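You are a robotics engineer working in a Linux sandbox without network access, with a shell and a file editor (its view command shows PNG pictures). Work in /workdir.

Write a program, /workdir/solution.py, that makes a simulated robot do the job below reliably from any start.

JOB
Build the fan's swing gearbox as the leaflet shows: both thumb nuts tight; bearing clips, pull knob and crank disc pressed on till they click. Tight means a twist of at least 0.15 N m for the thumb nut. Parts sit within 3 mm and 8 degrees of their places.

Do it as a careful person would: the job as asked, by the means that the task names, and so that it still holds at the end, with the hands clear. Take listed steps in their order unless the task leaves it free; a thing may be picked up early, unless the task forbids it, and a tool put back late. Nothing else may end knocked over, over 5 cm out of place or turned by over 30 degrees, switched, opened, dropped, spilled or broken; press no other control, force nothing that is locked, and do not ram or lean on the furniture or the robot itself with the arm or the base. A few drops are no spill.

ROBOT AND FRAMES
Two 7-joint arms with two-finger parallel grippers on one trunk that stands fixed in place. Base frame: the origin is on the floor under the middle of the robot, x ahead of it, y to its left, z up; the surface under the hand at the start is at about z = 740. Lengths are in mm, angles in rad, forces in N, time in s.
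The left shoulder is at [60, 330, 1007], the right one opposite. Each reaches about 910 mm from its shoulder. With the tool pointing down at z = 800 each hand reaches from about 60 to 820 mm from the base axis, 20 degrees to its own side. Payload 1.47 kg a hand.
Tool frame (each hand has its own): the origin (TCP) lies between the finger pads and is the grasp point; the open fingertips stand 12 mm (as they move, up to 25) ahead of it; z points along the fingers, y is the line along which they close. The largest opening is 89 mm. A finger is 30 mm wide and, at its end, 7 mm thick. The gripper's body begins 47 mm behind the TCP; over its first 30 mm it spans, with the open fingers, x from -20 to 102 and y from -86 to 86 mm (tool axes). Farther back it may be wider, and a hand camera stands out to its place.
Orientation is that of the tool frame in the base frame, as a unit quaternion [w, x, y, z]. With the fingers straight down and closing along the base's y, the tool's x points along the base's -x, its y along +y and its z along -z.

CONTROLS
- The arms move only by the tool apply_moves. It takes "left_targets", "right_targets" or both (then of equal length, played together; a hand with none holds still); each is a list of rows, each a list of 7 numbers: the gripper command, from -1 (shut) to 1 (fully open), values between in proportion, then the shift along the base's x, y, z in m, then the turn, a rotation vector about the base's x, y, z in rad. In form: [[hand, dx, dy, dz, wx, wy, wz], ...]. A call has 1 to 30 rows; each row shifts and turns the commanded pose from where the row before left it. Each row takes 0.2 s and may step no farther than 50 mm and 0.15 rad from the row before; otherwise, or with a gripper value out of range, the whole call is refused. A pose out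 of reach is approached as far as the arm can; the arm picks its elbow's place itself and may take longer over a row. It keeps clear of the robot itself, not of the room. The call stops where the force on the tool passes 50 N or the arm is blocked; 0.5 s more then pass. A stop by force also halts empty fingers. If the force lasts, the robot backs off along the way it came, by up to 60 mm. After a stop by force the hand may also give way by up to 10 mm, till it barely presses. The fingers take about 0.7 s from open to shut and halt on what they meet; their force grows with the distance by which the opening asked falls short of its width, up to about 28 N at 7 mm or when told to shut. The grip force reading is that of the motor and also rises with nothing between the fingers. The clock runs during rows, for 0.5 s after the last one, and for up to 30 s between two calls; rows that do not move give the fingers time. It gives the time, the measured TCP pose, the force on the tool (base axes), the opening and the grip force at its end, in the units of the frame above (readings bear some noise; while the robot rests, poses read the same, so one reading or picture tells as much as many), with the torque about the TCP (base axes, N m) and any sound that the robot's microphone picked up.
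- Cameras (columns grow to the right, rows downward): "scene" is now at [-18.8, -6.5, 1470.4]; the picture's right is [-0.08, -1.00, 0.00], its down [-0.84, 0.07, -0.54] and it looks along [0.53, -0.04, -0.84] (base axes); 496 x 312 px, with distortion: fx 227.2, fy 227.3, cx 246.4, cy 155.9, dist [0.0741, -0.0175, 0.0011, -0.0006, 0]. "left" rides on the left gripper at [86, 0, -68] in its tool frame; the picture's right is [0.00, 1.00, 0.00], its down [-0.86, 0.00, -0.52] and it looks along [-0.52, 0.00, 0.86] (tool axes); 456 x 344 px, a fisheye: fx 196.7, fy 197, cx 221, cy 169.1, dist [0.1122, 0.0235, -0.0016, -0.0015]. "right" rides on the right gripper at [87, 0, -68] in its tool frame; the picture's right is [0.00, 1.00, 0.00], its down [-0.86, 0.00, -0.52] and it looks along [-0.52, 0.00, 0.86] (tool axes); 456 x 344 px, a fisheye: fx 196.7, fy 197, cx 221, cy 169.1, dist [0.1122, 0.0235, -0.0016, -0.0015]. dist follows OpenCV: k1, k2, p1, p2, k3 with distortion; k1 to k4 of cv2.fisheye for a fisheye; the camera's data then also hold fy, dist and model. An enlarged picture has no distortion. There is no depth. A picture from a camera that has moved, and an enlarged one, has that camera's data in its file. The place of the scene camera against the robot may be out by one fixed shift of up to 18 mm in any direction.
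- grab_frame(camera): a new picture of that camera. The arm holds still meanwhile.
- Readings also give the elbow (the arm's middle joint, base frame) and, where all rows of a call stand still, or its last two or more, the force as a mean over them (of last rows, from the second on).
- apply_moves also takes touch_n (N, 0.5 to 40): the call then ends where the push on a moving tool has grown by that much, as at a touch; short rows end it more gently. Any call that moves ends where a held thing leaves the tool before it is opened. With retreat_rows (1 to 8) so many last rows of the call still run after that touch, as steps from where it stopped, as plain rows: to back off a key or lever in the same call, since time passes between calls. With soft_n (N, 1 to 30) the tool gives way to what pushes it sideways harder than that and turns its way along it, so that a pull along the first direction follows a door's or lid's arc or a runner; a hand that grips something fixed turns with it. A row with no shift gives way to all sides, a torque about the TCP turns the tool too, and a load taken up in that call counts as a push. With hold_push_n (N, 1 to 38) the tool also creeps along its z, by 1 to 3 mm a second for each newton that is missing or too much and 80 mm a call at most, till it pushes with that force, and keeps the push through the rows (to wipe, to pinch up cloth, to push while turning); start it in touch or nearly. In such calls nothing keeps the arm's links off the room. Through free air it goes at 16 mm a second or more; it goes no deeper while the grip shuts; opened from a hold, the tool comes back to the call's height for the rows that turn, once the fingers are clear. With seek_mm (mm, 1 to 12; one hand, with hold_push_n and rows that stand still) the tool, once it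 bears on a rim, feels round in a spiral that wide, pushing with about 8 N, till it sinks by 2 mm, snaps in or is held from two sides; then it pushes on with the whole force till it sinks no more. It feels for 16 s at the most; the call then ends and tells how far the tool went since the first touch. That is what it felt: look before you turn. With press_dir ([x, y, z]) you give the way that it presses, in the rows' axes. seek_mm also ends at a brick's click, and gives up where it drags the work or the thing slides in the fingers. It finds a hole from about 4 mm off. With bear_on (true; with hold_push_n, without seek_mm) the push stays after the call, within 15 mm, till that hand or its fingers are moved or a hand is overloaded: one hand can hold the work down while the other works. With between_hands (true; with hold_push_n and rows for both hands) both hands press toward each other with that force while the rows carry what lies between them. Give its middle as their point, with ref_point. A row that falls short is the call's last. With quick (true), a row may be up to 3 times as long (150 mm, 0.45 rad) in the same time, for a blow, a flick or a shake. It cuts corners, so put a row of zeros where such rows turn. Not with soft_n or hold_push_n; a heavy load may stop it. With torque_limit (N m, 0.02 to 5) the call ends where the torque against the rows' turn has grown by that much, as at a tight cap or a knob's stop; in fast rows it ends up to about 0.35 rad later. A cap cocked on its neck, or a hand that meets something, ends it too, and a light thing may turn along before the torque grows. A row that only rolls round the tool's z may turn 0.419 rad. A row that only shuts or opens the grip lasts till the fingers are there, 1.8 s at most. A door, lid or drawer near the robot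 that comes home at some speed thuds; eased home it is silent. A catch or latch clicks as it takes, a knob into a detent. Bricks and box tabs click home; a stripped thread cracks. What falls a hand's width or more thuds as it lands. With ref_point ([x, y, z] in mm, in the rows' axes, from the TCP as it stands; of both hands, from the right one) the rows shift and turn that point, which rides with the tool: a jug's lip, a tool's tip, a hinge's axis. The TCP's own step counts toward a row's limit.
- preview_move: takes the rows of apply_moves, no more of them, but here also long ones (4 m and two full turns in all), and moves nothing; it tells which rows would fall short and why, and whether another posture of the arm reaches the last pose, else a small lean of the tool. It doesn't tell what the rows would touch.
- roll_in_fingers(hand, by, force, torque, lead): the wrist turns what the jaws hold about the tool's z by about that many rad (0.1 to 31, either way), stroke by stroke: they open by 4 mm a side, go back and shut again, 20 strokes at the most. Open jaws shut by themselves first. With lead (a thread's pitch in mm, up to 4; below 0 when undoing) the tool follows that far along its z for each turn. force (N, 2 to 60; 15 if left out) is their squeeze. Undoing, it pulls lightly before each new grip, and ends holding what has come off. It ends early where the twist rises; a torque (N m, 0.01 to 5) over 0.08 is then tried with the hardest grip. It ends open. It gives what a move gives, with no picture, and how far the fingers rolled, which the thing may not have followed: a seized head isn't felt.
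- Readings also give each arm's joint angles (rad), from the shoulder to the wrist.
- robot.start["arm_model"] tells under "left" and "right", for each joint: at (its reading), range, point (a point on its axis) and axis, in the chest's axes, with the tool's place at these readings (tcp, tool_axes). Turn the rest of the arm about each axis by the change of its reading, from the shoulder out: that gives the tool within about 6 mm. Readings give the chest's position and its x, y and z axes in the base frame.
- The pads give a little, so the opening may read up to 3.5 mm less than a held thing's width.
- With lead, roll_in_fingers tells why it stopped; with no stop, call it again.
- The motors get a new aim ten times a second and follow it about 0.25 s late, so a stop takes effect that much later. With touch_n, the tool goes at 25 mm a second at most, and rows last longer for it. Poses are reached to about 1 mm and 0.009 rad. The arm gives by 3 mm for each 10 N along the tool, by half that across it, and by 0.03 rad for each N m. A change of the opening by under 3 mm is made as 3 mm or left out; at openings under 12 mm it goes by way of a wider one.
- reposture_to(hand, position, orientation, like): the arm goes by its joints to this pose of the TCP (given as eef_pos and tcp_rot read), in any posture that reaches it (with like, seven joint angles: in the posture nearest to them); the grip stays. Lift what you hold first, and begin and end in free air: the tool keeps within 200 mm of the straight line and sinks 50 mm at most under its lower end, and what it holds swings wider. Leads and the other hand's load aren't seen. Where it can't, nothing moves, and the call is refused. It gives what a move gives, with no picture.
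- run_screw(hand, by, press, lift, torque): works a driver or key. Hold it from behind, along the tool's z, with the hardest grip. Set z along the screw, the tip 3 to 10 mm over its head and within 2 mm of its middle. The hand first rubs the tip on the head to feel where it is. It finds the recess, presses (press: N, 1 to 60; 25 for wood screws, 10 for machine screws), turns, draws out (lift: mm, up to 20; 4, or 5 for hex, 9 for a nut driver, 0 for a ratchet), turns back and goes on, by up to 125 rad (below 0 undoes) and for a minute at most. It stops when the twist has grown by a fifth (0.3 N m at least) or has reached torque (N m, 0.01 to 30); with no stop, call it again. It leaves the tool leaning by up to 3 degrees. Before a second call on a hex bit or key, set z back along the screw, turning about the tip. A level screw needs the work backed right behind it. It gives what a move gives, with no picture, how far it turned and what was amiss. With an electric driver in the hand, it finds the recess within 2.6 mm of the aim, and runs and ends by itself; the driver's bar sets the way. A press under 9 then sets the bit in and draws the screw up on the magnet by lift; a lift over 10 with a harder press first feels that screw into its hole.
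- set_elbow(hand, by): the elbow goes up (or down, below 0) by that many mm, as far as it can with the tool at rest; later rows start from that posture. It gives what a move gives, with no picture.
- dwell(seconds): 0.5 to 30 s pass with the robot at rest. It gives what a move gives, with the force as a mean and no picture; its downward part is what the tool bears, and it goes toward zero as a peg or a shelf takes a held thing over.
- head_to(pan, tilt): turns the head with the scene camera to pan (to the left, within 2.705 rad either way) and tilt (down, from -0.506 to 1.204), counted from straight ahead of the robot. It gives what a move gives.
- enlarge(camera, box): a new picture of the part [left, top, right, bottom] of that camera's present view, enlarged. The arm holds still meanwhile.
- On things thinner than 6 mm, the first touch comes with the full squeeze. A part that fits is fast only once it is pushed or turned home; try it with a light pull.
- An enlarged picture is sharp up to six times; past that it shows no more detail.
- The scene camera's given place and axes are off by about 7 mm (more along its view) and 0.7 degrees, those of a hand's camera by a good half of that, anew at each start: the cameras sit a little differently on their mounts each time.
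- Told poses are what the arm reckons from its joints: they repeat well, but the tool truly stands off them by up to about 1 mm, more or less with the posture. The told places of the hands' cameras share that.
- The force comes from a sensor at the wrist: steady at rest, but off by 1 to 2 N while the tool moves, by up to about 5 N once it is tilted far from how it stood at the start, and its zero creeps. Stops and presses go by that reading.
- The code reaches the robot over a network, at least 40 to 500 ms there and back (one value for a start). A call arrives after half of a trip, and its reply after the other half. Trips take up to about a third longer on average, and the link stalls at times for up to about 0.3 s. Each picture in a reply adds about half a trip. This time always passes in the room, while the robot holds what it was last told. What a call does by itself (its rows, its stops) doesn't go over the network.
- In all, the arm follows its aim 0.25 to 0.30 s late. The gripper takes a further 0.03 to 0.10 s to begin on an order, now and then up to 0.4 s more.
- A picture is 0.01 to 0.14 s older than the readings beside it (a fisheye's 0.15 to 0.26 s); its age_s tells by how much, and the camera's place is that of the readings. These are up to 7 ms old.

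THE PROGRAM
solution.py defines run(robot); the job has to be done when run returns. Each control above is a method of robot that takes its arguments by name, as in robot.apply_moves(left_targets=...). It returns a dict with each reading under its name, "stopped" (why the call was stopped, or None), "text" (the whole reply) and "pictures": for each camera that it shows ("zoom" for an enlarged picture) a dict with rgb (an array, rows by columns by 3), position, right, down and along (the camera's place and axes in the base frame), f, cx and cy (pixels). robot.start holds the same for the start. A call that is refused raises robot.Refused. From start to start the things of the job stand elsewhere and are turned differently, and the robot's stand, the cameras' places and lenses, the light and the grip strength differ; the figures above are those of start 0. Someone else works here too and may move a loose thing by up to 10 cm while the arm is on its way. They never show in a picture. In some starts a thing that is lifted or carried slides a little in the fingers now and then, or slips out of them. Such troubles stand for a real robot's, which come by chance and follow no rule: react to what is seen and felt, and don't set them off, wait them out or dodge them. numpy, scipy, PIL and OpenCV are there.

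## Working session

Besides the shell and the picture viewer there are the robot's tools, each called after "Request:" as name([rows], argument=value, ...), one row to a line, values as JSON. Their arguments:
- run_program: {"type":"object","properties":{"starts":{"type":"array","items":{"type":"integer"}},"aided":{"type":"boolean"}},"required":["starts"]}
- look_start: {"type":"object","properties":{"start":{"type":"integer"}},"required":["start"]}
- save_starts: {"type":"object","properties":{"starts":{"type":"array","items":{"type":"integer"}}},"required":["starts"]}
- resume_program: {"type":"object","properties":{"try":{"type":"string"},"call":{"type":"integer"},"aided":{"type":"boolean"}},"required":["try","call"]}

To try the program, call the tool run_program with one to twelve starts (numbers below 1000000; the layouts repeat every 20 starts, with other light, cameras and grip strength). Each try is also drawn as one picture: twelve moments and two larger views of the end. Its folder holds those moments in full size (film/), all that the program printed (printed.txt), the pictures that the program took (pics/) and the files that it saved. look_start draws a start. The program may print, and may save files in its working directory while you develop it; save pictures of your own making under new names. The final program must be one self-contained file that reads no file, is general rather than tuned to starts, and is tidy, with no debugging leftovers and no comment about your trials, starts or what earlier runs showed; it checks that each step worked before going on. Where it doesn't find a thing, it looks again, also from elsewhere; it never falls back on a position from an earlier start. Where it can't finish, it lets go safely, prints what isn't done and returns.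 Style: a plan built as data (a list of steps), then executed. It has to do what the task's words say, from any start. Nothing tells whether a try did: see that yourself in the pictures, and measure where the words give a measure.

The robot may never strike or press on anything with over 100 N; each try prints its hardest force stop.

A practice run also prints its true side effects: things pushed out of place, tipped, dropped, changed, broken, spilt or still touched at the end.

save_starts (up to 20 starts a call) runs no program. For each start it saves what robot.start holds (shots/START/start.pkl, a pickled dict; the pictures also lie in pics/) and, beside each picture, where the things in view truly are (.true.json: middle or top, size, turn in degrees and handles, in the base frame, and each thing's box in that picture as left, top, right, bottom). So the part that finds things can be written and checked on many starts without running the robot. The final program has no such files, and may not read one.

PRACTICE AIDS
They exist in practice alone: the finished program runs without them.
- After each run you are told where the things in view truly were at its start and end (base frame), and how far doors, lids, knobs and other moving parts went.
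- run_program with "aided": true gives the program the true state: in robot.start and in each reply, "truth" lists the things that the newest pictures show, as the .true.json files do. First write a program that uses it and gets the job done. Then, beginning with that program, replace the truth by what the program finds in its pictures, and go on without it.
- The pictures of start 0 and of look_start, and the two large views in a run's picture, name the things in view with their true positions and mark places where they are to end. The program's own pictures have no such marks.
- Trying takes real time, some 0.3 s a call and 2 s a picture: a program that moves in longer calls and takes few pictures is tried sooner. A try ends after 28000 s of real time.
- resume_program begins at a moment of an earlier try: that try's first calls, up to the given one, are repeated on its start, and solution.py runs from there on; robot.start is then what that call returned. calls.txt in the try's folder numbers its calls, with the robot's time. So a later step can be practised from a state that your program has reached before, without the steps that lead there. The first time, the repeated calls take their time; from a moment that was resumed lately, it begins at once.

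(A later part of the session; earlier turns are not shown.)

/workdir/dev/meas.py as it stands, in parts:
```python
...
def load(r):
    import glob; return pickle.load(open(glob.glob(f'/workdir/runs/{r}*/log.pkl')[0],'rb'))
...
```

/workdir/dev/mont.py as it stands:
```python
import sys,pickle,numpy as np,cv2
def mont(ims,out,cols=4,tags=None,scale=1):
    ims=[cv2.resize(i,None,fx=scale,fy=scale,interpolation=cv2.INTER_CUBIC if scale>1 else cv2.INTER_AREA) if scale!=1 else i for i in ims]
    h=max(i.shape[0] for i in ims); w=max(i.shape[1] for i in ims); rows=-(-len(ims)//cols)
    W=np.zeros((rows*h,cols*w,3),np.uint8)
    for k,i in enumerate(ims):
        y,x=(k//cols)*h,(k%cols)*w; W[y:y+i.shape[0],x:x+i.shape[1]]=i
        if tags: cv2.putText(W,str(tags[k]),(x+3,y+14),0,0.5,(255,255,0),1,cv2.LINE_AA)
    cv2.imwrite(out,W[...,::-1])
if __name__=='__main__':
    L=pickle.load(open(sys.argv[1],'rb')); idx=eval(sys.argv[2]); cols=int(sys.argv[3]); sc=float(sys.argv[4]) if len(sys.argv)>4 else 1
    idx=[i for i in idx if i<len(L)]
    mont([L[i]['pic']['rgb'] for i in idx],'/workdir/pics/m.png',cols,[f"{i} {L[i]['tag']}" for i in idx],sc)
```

Request:
run_program(starts=[100,102,103,104,105,107,108,109], aided=true)

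```text
start 100: the program ran to its end; ended at 138 s after 133 calls; force stops 0; side effects: none; picture: runs/021_start100/film.png
truly, at the start (base frame, mm): steel worm middle [498.0, 210.0, 753.0], turned -137.0 degrees; long steel axle middle [562.0, 209.0, 775.0], turned -90.0 degrees; long steel axle middle [562.0, 165.0, 775.0], turned -90.0 degrees; white worm wheel middle [298.0, -33.0, 756.0], turned 173.0 degrees; yellow double gear middle [418.0, 13.0, 760.0], turned 26.0 degrees; gear spacer middle [418.0, 80.0, 756.0], turned -167.0 degrees; large red gear middle [352.0, -195.0, 757.0], turned -90.0 degrees; clutch sleeve middle [271.0, 23.0, 749.0], turned -90.0 degrees; gear cover middle [464.0, -275.0, 761.0], turned -8.0 degrees; bearing clip middle [412.0, -119.0, 752.0], turned -126.0 degrees; bearing clip middle [513.0, 323.0, 752.0], turned -143.0 degrees; thumb nut middle [640.0, -142.0, 746.0], turned -89.0 degrees; thumb nut middle [552.0, -36.0, 754.0], turned 124.0 degrees; pull knob middle [324.0, -102.0, 758.0], turned -137.0 degrees; crank disc middle [571.0, -134.0, 757.0], turned -93.0 degrees; gear case middle [487.0, -50.0, 774.0], turned -90.0 degrees
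truly, at the end (base frame, mm): steel worm middle [498.0, 210.0, 753.0], turned -137.0 degrees; white worm wheel middle [298.0, -33.0, 756.0], turned 173.0 degrees; yellow double gear middle [418.0, 13.0, 760.0], turned 26.0 degrees; gear spacer middle [418.0, 80.0, 756.0], turned -167.0 degrees; large red gear middle [352.0, -195.0, 757.0], turned -90.0 degrees; clutch sleeve middle [271.0, 23.0, 749.0], turned -90.0 degrees; gear cover middle [464.0, -275.0, 761.0], turned -8.0 degrees; bearing clip middle [412.0, -119.0, 752.0], turned -126.0 degrees; bearing clip middle [513.0, 323.0, 752.0], turned -143.0 degrees; thumb nut middle [640.0, -142.0, 746.0], turned -89.0 degrees; thumb nut middle [552.0, -36.0, 754.0], turned 124.0 degrees; pull knob middle [324.0, -102.0, 758.0], turned -137.0 degrees; crank disc middle [571.0, -134.0, 757.0], turned -93.0 degrees; white plug middle [543.0, 525.0, 746.0], turned 90.0 degrees; red plug middle [543.0, 483.0, 746.0], turned 90.0 degrees; purple plug middle [543.0, 441.0, 746.0], turned 90.0 degrees

start 102: the program ran to its end; ended at 197 s after 133 calls; force stops 0; side effects: none; picture: runs/021_start102/film.png
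truly, at the start (base frame, mm): steel worm middle [694.0, 261.0, 745.0], turned -5.0 degrees; long steel axle middle [612.0, 209.0, 775.0], turned -90.0 degrees; short brass axle middle [612.0, 121.0, 765.0], turned -90.0 degrees; long steel axle middle [612.0, 165.0, 775.0], turned -90.0 degrees; white worm wheel middle [410.0, -7.0, 756.0], turned -66.0 degrees; yellow double gear middle [567.0, 135.0, 760.0], turned 158.0 degrees; gear spacer middle [648.0, 88.0, 756.0], turned 60.0 degrees; large red gear middle [402.0, -195.0, 757.0], turned -90.0 degrees; clutch sleeve middle [505.0, -356.0, 752.0], turned 93.0 degrees; gear cover middle [610.0, -355.0, 761.0], turned 171.0 degrees; bearing clip middle [412.0, 222.0, 752.0], turned -107.0 degrees; bearing clip middle [515.0, 216.0, 752.0], turned -55.0 degrees; thumb nut middle [510.0, -246.0, 754.0], turned -46.0 degrees; thumb nut middle [440.0, -350.0, 754.0], turned -7.0 degrees; pull knob middle [378.0, -65.0, 758.0], turned 64.0 degrees; crank disc middle [600.0, -156.0, 757.0], turned -80.0 degrees
truly, at the end (base frame, mm): steel worm middle [694.0, 261.0, 745.0], turned -5.0 degrees; long steel axle middle [612.0, 209.0, 775.0], turned -90.0 degrees; long steel axle middle [612.0, 165.0, 775.0], turned -90.0 degrees; white worm wheel middle [410.0, -7.0, 756.0], turned -66.0 degrees; yellow double gear middle [567.0, 135.0, 760.0], turned 158.0 degrees; gear spacer middle [648.0, 88.0, 756.0], turned 60.0 degrees; large red gear middle [402.0, -195.0, 757.0], turned -90.0 degrees; clutch sleeve middle [505.0, -356.0, 752.0], turned 93.0 degrees; gear cover middle [610.0, -355.0, 761.0], turned 171.0 degrees; bearing clip middle [412.0, 222.0, 752.0], turned -107.0 degrees; bearing clip middle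 [515.0, 216.0, 752.0], turned -55.0 degrees; thumb nut middle [510.0, -246.0, 754.0], turned -46.0 degrees; thumb nut middle [440.0, -350.0, 754.0], turned -7.0 degrees; pull knob middle [378.0, -65.0, 758.0], turned 64.0 degrees; crank disc middle [600.0, -156.0, 757.0], turned -80.0 degrees; white plug middle [593.0, 525.0, 746.0], turned 90.0 degrees

start 103: the program ran to its end; ended at 150 s after 131 calls; force stops 0; side effects: none; picture: runs/021_start103/film.png
truly, at the start (base frame, mm): steel worm middle [468.0, 38.0, 753.0], turned -139.0 degrees; long steel axle middle [662.0, 259.0, 775.0], turned -90.0 degrees; long steel axle middle [662.0, 215.0, 775.0], turned -90.0 degrees; white worm wheel middle [715.0, 29.0, 756.0], turned 140.0 degrees; yellow double gear middle [514.0, -100.0, 760.0], turned 36.0 degrees; gear spacer middle [614.0, 375.0, 756.0], turned -88.0 degrees; large red gear middle [452.0, -145.0, 757.0], turned -90.0 degrees; clutch sleeve middle [683.0, -36.0, 752.0], turned -146.0 degrees; gear cover middle [609.0, -305.0, 761.0], turned -98.0 degrees; bearing clip middle [414.0, 244.0, 752.0], turned 16.0 degrees; bearing clip middle [554.0, 338.0, 752.0], turned 74.0 degrees; thumb nut middle [515.0, -373.0, 754.0], turned 131.0 degrees; thumb nut middle [390.0, -326.0, 754.0], turned -156.0 degrees; pull knob middle [518.0, -42.0, 758.0], turned 75.0 degrees; crank disc middle [403.0, -103.0, 757.0], turned 3.0 degrees; blue work board middle [552.0, 0.0, 750.0], turned -90.0 degrees
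truly, at the end (base frame, mm): steel worm middle [468.0, 38.0, 753.0], turned -139.0 degrees; long steel axle middle [662.0, 259.0, 775.0], turned -90.0 degrees; white worm wheel middle [715.0, 29.0, 756.0], turned 140.0 degrees; yellow double gear middle [514.0, -100.0, 760.0], turned 36.0 degrees; gear spacer middle [614.0, 375.0, 756.0], turned -88.0 degrees; large red gear middle [452.0, -145.0, 757.0], turned -90.0 degrees; gear cover middle [609.0, -305.0, 761.0], turned -98.0 degrees; bearing clip middle [414.0, 244.0, 752.0], turned 16.0 degrees; bearing clip middle [554.0, 338.0, 752.0], turned 74.0 degrees; thumb nut middle [515.0, -373.0, 754.0], turned 131.0 degrees; thumb nut middle [390.0, -326.0, 754.0], turned -156.0 degrees; pull knob middle [518.0, -42.0, 758.0], turned 75.0 degrees; crank disc middle [403.0, -103.0, 757.0], turned 3.0 degrees; white plug middle [643.0, 575.0, 746.0], turned 90.0 degrees; red plug middle [643.0, 533.0, 746.0], turned 90.0 degrees; purple plug middle [643.0, 491.0, 746.0], turned 90.0 degrees

start 104: the program ran to its end; ended at 160 s after 137 calls; force stops 0; side effects: none; picture: runs/021_start104/film.png
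truly, at the start (base frame, mm): steel worm middle [660.0, 331.0, 753.0], turned 58.0 degrees; long steel axle middle [612.0, 259.0, 775.0], turned -90.0 degrees; long steel axle middle [612.0, 215.0, 775.0], turned -90.0 degrees; white worm wheel middle [312.0, 233.0, 752.0], turned -6.0 degrees; yellow double gear middle [428.0, -32.0, 760.0], turned -84.0 degrees; gear spacer middle [367.0, 328.0, 756.0], turned 147.0 degrees; large red gear middle [402.0, -145.0, 757.0], turned -90.0 degrees; gear cover middle [561.0, -321.0, 761.0], turned 84.0 degrees; bearing clip middle [592.0, 325.0, 752.0], turned 149.0 degrees; bearing clip middle [362.0, 147.0, 752.0], turned -84.0 degrees; thumb nut middle [609.0, -12.0, 754.0], turned -139.0 degrees; thumb nut middle [338.0, -124.0, 754.0], turned 28.0 degrees; pull knob middle [673.0, -84.0, 758.0], turned -57.0 degrees; crank disc middle [486.0, -334.0, 757.0], turned -155.0 degrees; blue work board middle [502.0, 0.0, 750.0], turned -90.0 degrees; gear case middle [537.0, 0.0, 774.0], turned -90.0 degrees
truly, at the end (base frame, mm): steel worm middle [660.0, 331.0, 753.0], turned 58.0 degrees; white worm wheel middle [312.0, 233.0, 752.0], turned -6.0 degrees; yellow double gear middle [428.0, -32.0, 760.0], turned -84.0 degrees; gear spacer middle [367.0, 328.0, 756.0], turned 147.0 degrees; large red gear middle [402.0, -145.0, 757.0], turned -90.0 degrees; gear cover middle [561.0, -321.0, 761.0], turned 84.0 degrees; bearing clip middle [592.0, 325.0, 752.0], turned 149.0 degrees; bearing clip middle [362.0, 147.0, 752.0], turned -84.0 degrees; thumb nut middle [609.0, -12.0, 754.0], turned -139.0 degrees; thumb nut middle [338.0, -124.0, 754.0], turned 28.0 degrees; pull knob middle [673.0, -84.0, 758.0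], turned -57.0 degrees; crank disc middle [486.0, -334.0, 757.0], turned -155.0 degrees; white plug middle [593.0, 575.0, 746.0], turned 90.0 degrees; red plug middle [593.0, 533.0, 746.0], turned 90.0 degrees; purple plug middle [593.0, 491.0, 746.0], turned 90.0 degrees; white lead middle [712.0, 575.0, 743.0]

start 105: the program ran to its end; ended at 186 s after 137 calls; force stops 0; side effects: none; picture: runs/021_start105/film.png
truly, at the start (base frame, mm): steel worm middle [556.0, -49.0, 753.0], turned 106.0 degrees; long steel axle middle [512.0, 259.0, 775.0], turned -90.0 degrees; short brass axle middle [512.0, 171.0, 765.0], turned -90.0 degrees; long steel axle middle [512.0, 215.0, 775.0], turned -90.0 degrees; white worm wheel middle [406.0, -160.0, 756.0], turned -163.0 degrees; yellow double gear middle [293.0, 48.0, 760.0], turned 162.0 degrees; gear spacer middle [553.0, 165.0, 756.0], turned 36.0 degrees; large red gear middle [302.0, -145.0, 757.0], turned -90.0 degrees; clutch sleeve middle [386.0, 113.0, 752.0], turned 77.0 degrees; gear cover middle [284.0, -69.0, 761.0], turned 9.0 degrees; bearing clip middle [287.0, 278.0, 752.0], turned -117.0 degrees; bearing clip middle [280.0, 346.0, 752.0], turned -126.0 degrees; thumb nut middle [560.0, -214.0, 754.0], turned 166.0 degrees; thumb nut middle [545.0, -121.0, 754.0], turned -16.0 degrees; pull knob middle [499.0, -7.0, 758.0], turned 168.0 degrees; crank disc middle [427.0, -246.0, 757.0], turned -172.0 degrees
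truly, at the end (base frame, mm): steel worm middle [556.0, -49.0, 753.0], turned 106.0 degrees; long steel axle middle [512.0, 259.0, 775.0], turned -90.0 degrees; long steel axle middle [512.0, 215.0, 775.0], turned -90.0 degrees; white worm wheel middle [406.0, -160.0, 756.0], turned -163.0 degrees; yellow double gear middle [293.0, 48.0, 760.0], turned 162.0 degrees; gear spacer middle [553.0, 165.0, 756.0], turned 36.0 degrees; large red gear middle [302.0, -145.0, 757.0], turned -90.0 degrees; clutch sleeve middle [386.0, 113.0, 752.0], turned 77.0 degrees; gear cover middle [284.0, -69.0, 761.0], turned 9.0 degrees; bearing clip middle [287.0, 278.0, 752.0], turned -117.0 degrees; bearing clip middle [280.0, 346.0, 752.0], turned -126.0 degrees; thumb nut middle [560.0, -214.0, 754.0], turned 166.0 degrees; thumb nut middle [545.0, -121.0, 754.0], turned -16.0 degrees; pull knob middle [499.0, -7.0, 758.0], turned 168.0 degrees; crank disc middle [427.0, -246.0, 757.0], turned -172.0 degrees; white plug middle [493.0, 575.0, 746.0], turned 90.0 degrees

start 107: the program ran to its end; ended at 133 s after 115 calls; force stops 0; side effects: none; picture: runs/021_start107/film.png
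truly, at the start (base frame, mm): steel worm middle [714.0, -4.0, 753.0], turned -176.0 degrees; long steel axle middle [712.0, 265.0, 775.0], turned -90.0 degrees; white worm wheel middle [413.0, 43.0, 753.0], turned -164.0 degrees; yellow double gear middle [431.0, 227.0, 760.0], turned 103.0 degrees; gear spacer middle [701.0, 176.0, 756.0], turned 54.0 degrees; large red gear middle [502.0, -95.0, 757.0], turned -90.0 degrees; gear cover middle [626.0, -263.0, 761.0], turned 77.0 degrees; bearing clip middle [501.0, 148.0, 752.0], turned -117.0 degrees; bearing clip middle [498.0, 66.0, 752.0], turned -61.0 degrees; thumb nut middle [473.0, -234.0, 754.0], turned 118.0 degrees; thumb nut middle [759.0, -87.0, 754.0], turned -34.0 degrees; pull knob middle [424.0, -167.0, 758.0], turned -146.0 degrees; crank disc middle [538.0, -337.0, 757.0], turned -53.0 degrees; blue work board middle [602.0, 50.0, 750.0], turned -90.0 degrees; gear case middle [637.0, 50.0, 774.0], turned -90.0 degrees
truly, at the end (base frame, mm): steel worm middle [714.0, -4.0, 753.0], turned -176.0 degrees; long steel axle middle [712.0, 265.0, 775.0], turned -90.0 degrees; white worm wheel middle [413.0, 43.0, 753.0], turned -164.0 degrees; yellow double gear middle [431.0, 227.0, 760.0], turned 103.0 degrees; gear spacer middle [701.0, 176.0, 756.0], turned 54.0 degrees; large red gear middle [502.0, -95.0, 757.0], turned -90.0 degrees; gear cover middle [626.0, -263.0, 761.0], turned 77.0 degrees; bearing clip middle [501.0, 148.0, 752.0], turned -117.0 degrees; bearing clip middle [498.0, 66.0, 752.0], turned -61.0 degrees; thumb nut middle [473.0, -234.0, 754.0], turned 118.0 degrees; thumb nut middle [759.0, -87.0, 754.0], turned -34.0 degrees; pull knob middle [424.0, -167.0, 758.0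], turned -146.0 degrees; crank disc middle [538.0, -337.0, 757.0], turned -53.0 degrees; purple plug middle [693.0, 541.0, 746.0], turned 90.0 degrees; red plug middle [693.0, 583.0, 746.0], turned 90.0 degrees; white plug middle [693.0, 625.0, 746.0], turned 90.0 degrees

start 108: the program ran to its end; ended at 146 s after 133 calls; force stops 0; side effects: none; picture: runs/021_start108/film.png
truly, at the start (base frame, mm): steel worm middle [551.0, 1.0, 753.0], turned -87.0 degrees; long steel axle middle [512.0, 259.0, 775.0], turned -90.0 degrees; short brass axle middle [512.0, 171.0, 765.0], turned -90.0 degrees; long steel axle middle [512.0, 215.0, 775.0], turned -90.0 degrees; white worm wheel middle [349.0, 272.0, 756.0], turned -99.0 degrees; yellow double gear middle [258.0, 36.0, 760.0], turned -136.0 degrees; gear spacer middle [573.0, 137.0, 756.0], turned -37.0 degrees; large red gear middle [302.0, -145.0, 757.0], turned -90.0 degrees; clutch sleeve middle [319.0, -55.0, 752.0], turned 57.0 degrees; gear cover middle [356.0, -302.0, 761.0], turned 8.0 degrees; bearing clip middle [454.0, 376.0, 752.0], turned -10.0 degrees; bearing clip middle [542.0, 92.0, 752.0], turned -78.0 degrees; thumb nut middle [568.0, -205.0, 754.0], turned 65.0 degrees; thumb nut middle [458.0, 113.0, 754.0], turned 34.0 degrees; pull knob middle [267.0, -213.0, 758.0], turned -108.0 degrees; crank disc middle [223.0, -263.0, 756.0], turned 128.0 degrees
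truly, at the end (base frame, mm): steel worm middle [551.0, 1.0, 753.0], turned -87.0 degrees; long steel axle middle [512.0, 259.0, 775.0], turned -90.0 degrees; long steel axle middle [512.0, 215.0, 775.0], turned -90.0 degrees; white worm wheel middle [349.0, 272.0, 756.0], turned -99.0 degrees; yellow double gear middle [258.0, 36.0, 760.0], turned -136.0 degrees; gear spacer middle [573.0, 137.0, 756.0], turned -37.0 degrees; large red gear middle [302.0, -145.0, 757.0], turned -90.0 degrees; clutch sleeve middle [319.0, -55.0, 752.0], turned 57.0 degrees; gear cover middle [356.0, -302.0, 761.0], turned 8.0 degrees; bearing clip middle [454.0, 376.0, 752.0], turned -10.0 degrees; bearing clip middle [542.0, 92.0, 752.0], turned -78.0 degrees; thumb nut middle [568.0, -205.0, 754.0], turned 65.0 degrees; thumb nut middle [458.0, 113.0, 754.0], turned 34.0 degrees; pull knob middle [267.0, -213.0, 758.0], turned -108.0 degrees; crank disc middle [223.0, -263.0, 756.0], turned 128.0 degrees; white plug middle [493.0, 575.0, 746.0], turned 90.0 degrees

start 109: the program ran to its end; ended at 159 s after 131 calls; force stops 0; side effects: none; picture: runs/021_start109/film.png
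truly, at the start (base frame, mm): steel worm middle [390.0, 151.0, 753.0], turned -151.0 degrees; long steel axle middle [662.0, 209.0, 775.0], turned -90.0 degrees; short brass axle middle [662.0, 121.0, 765.0], turned -90.0 degrees; long steel axle middle [662.0, 165.0, 775.0], turned -90.0 degrees; white worm wheel middle [380.0, -126.0, 756.0], turned 90.0 degrees; yellow double gear middle [458.0, 315.0, 760.0], turned 52.0 degrees; gear spacer middle [363.0, 211.0, 748.0], turned -110.0 degrees; large red gear middle [452.0, -195.0, 757.0], turned -90.0 degrees; gear cover middle [717.0, -32.0, 761.0], turned 88.0 degrees; bearing clip middle [544.0, 334.0, 752.0], turned -160.0 degrees; bearing clip middle [406.0, 225.0, 752.0], turned -66.0 degrees; thumb nut middle [526.0, -395.0, 754.0], turned -45.0 degrees; thumb nut middle [585.0, -176.0, 754.0], turned 66.0 degrees; pull knob middle [444.0, -401.0, 758.0], turned -12.0 degrees; crank disc middle [499.0, -107.0, 757.0], turned 35.0 degrees; gear case middle [587.0, -50.0, 774.0], turned -90.0 degrees
truly, at the end (base frame, mm): steel worm middle [390.0, 151.0, 753.0], turned -151.0 degrees; long steel axle middle [662.0, 209.0, 775.0], turned -90.0 degrees; long steel axle middle [662.0, 165.0, 775.0], turned -90.0 degrees; white worm wheel middle [380.0, -126.0, 756.0], turned 90.0 degrees; yellow double gear middle [458.0, 315.0, 760.0], turned 52.0 degrees; gear spacer middle [363.0, 211.0, 748.0], turned -110.0 degrees; large red gear middle [452.0, -195.0, 757.0], turned -90.0 degrees; gear cover middle [717.0, -32.0, 761.0], turned 88.0 degrees; bearing clip middle [544.0, 334.0, 752.0], turned -160.0 degrees; bearing clip middle [406.0, 225.0, 752.0], turned -66.0 degrees; thumb nut middle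 [526.0, -395.0, 754.0], turned -45.0 degrees; thumb nut middle [585.0, -176.0, 754.0], turned 66.0 degrees; pull knob middle [444.0, -401.0, 758.0], turned -12.0 degrees; crank disc middle [499.0, -107.0, 757.0], turned 35.0 degrees; white plug middle [643.0, 525.0, 746.0], turned 90.0 degrees; red plug middle [643.0, 483.0, 746.0], turned 90.0 degrees
```

```bash
cd /workdir && cat runs/021_start10*/out.txt | head -20; python3 - <<'E'
import pickle
L=pickle.load(open('runs/021_start109/log.pkl','rb'))
print([(i,e['tag']) for i,e in enumerate(L)])
print({k:(v if k!='rgb' else v.shape) for k,v in L[1]['pic'].items()})
print({k:(v if k!='rgb' else v.shape) for k,v in L[0]['pic'].items()})
E
python3 dev/mont.py runs/021_start109/log.pkl "[i for i,e in enumerate(L) if e['tag'] in ('scene','tile')]" 4 0.9
```

```text
short [ 598.64 -422.56 1010.5 ] [ 600.2 -421.  1008.2] [ 0.02  0.25 -0.22  1.62  0.06  1.28  1.63]
short [ 464.  -275.   963.5] [ 463.6 -275.1  966.5] [-0.26 -0.22  0.37  2.26  0.09  1.09  1.63]
short [660.  331.  855.5] [660.3 329.5 858.4] [-0.43  0.61  0.54  1.61 -0.35  1.02  1.79]
short [293.   48.  862.5] [293.8  48.3 865.4] [-0.31 -0.47  1.18  2.53  0.57  0.89  2.01]
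[(0, 'scene'), (1, 'tile'), (2, 'tile'), (3, 'tile'), (4, 'tile'), (5, 'tile'), (6, 'tile'), (7, 'case'), (8, 'case'), (9, 'case'), (10, 'case'), (11, 'case'), (12, 'fingers'), (13, 'fingers'), (14, 'fingers'), (15, 'short brass axle'), (16, 'short brass axle'), (17, 'steel worm'), (18, 'steel worm'), (19, 'long steel axle'), (20, 'long steel axle'), (21, 'long steel axle'), (22, 'long steel axle'), (23, 'gear spacer'), (24, 'gear spacer'), (25, 'bearing clip'), (26, 'bearing clip'), (27, 'yellow double gear'), (28, 'yellow double gear'), (29, 'bearing clip'), (30, 'bearing clip'), (31, 'tile'), (32, 'tile'), (33, 'tile'), (34, 'tile'), (35, 'tile'), (36, 'tile'), (37, 'tile'), (38, 'tile'), (39, 'case'), (40, 'case'), (41, 'case'), (42, 'case'), (43, 'case'), (44, 'fingers'), (45, 'fingers'), (46, 'fingers'), (47, 'crank disc'), (48, 'crank disc'), (49, 'white worm wheel'), (50, 'white worm wheel'), (51, 'clutch sleeve'), (52, 'clutch sleeve'), (53, 'thumb nut'), (54, 'thumb nut'), (55, 'large red gear'), (56, 'large red gear'), (57, 'thumb nut'), (58, 'thumb nut'), (59, 'pull knob'), (60, 'pull knob')]
{'position': array([ 376.5,  408.4, 1078.3]), 'right': array([ 0.9663,  0.2576, -0.006 ]), 'down': array([ 0.2231, -0.8246,  0.52  ]), 'along': array([ 0.1291, -0.5038, -0.8542]), 'f': 599.2, 'cx': 226.1, 'cy': 383.5, 'age_s': 0.204, 'rgb': (456, 456, 3)}
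{'position': array([ -12.5,    2.5, 1476.8]), 'right': array([ 0.0284, -0.9996,  0.    ]), 'down': array([-0.801 , -0.0228, -0.5983]), 'along': array([ 0.5981,  0.017 , -0.8013]), 'f': 194.7, 'cx': 246.4, 'cy': 155.9, 'fy': 194.8, 'dist': array([ 0.0741, -0.0175,  0.0011, -0.0006,  0.    ]), 'model': 'radial', 'age_s': 0.045, 'rgb': (312, 496, 3)}
```

View /workdir/pics/m.png

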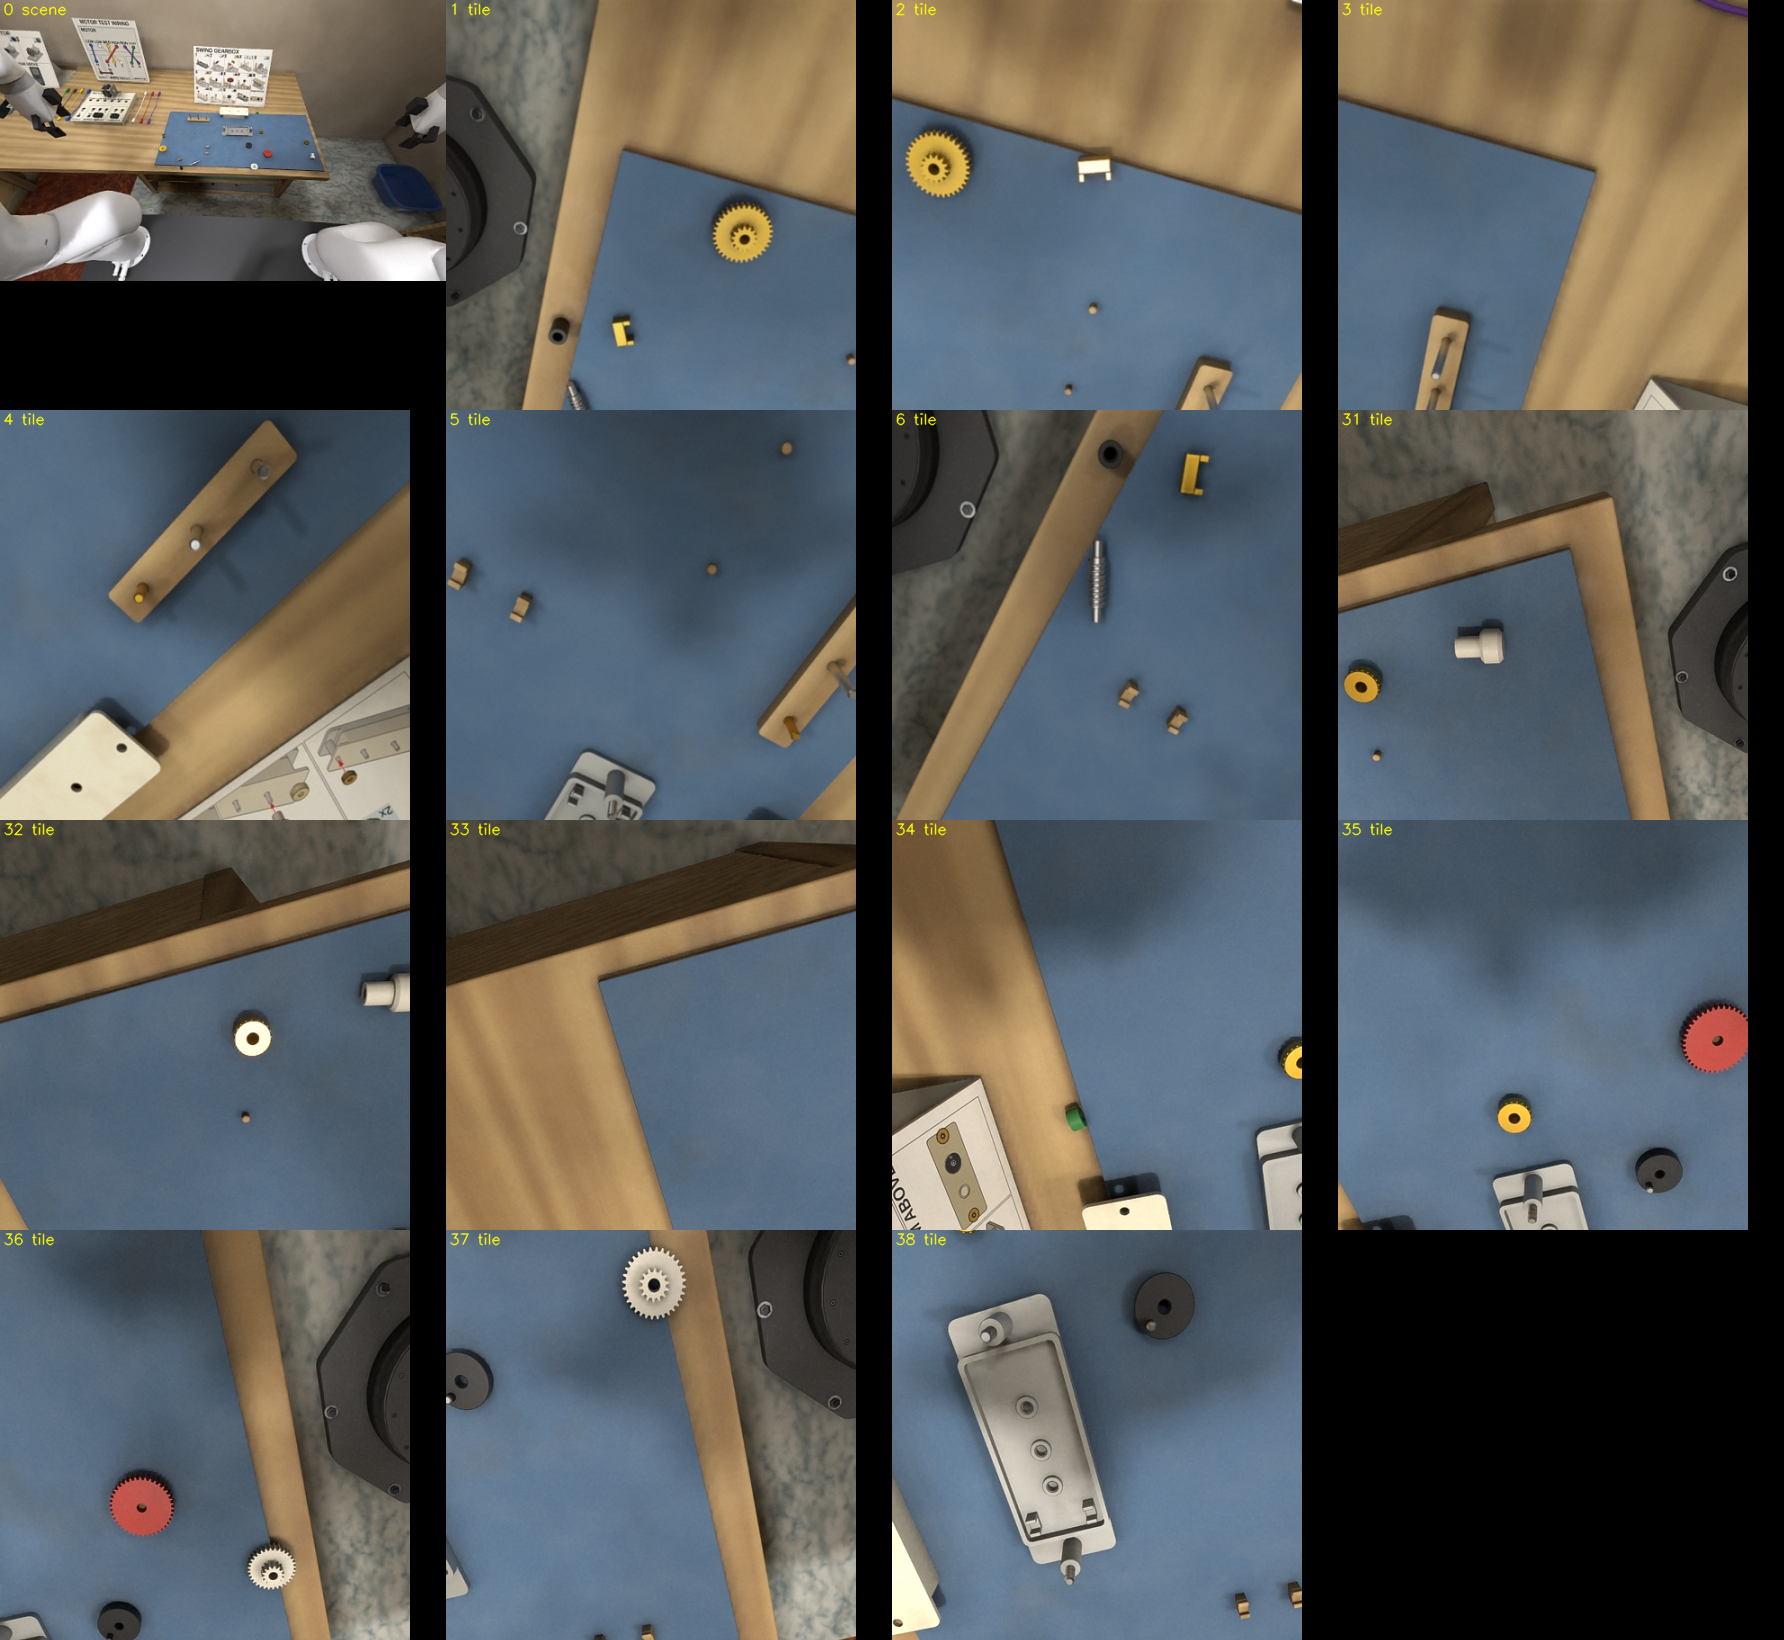

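```bash
cd /workdir && cat > dev/data.py <<'E'
import pickle,glob,numpy as np
RUNS={int(p.split('start')[1].split('/')[0]):p for p in sorted(glob.glob('/workdir/runs/02[0-3]_start1*/log.pkl'))}
_c={}
def load(k):
    if k not in _c:
        if len(_c)>6: _c.clear()
        _c[k]=pickle.load(open(RUNS[k],'rb'))
    return _c[k]
E
cd dev && python3 - <<'E'
from data import *
from mont import mont
import cv2
ims=[];tags=[]
for k in RUNS:
    L=load(k); T=[e for e in L if e['tag']=='tile']
    ims.append(cv2.resize(L[0]['pic']['rgb'],(456,287))); tags.append(k)
    for i in (0,3,6,9,14): ims.append(T[min(i,len(T)-1)]['pic']['rgb']); tags.append(i)
mont(ims,'../pics/m.png',6,tags,0.5)
E
```

```text
(no output)
```

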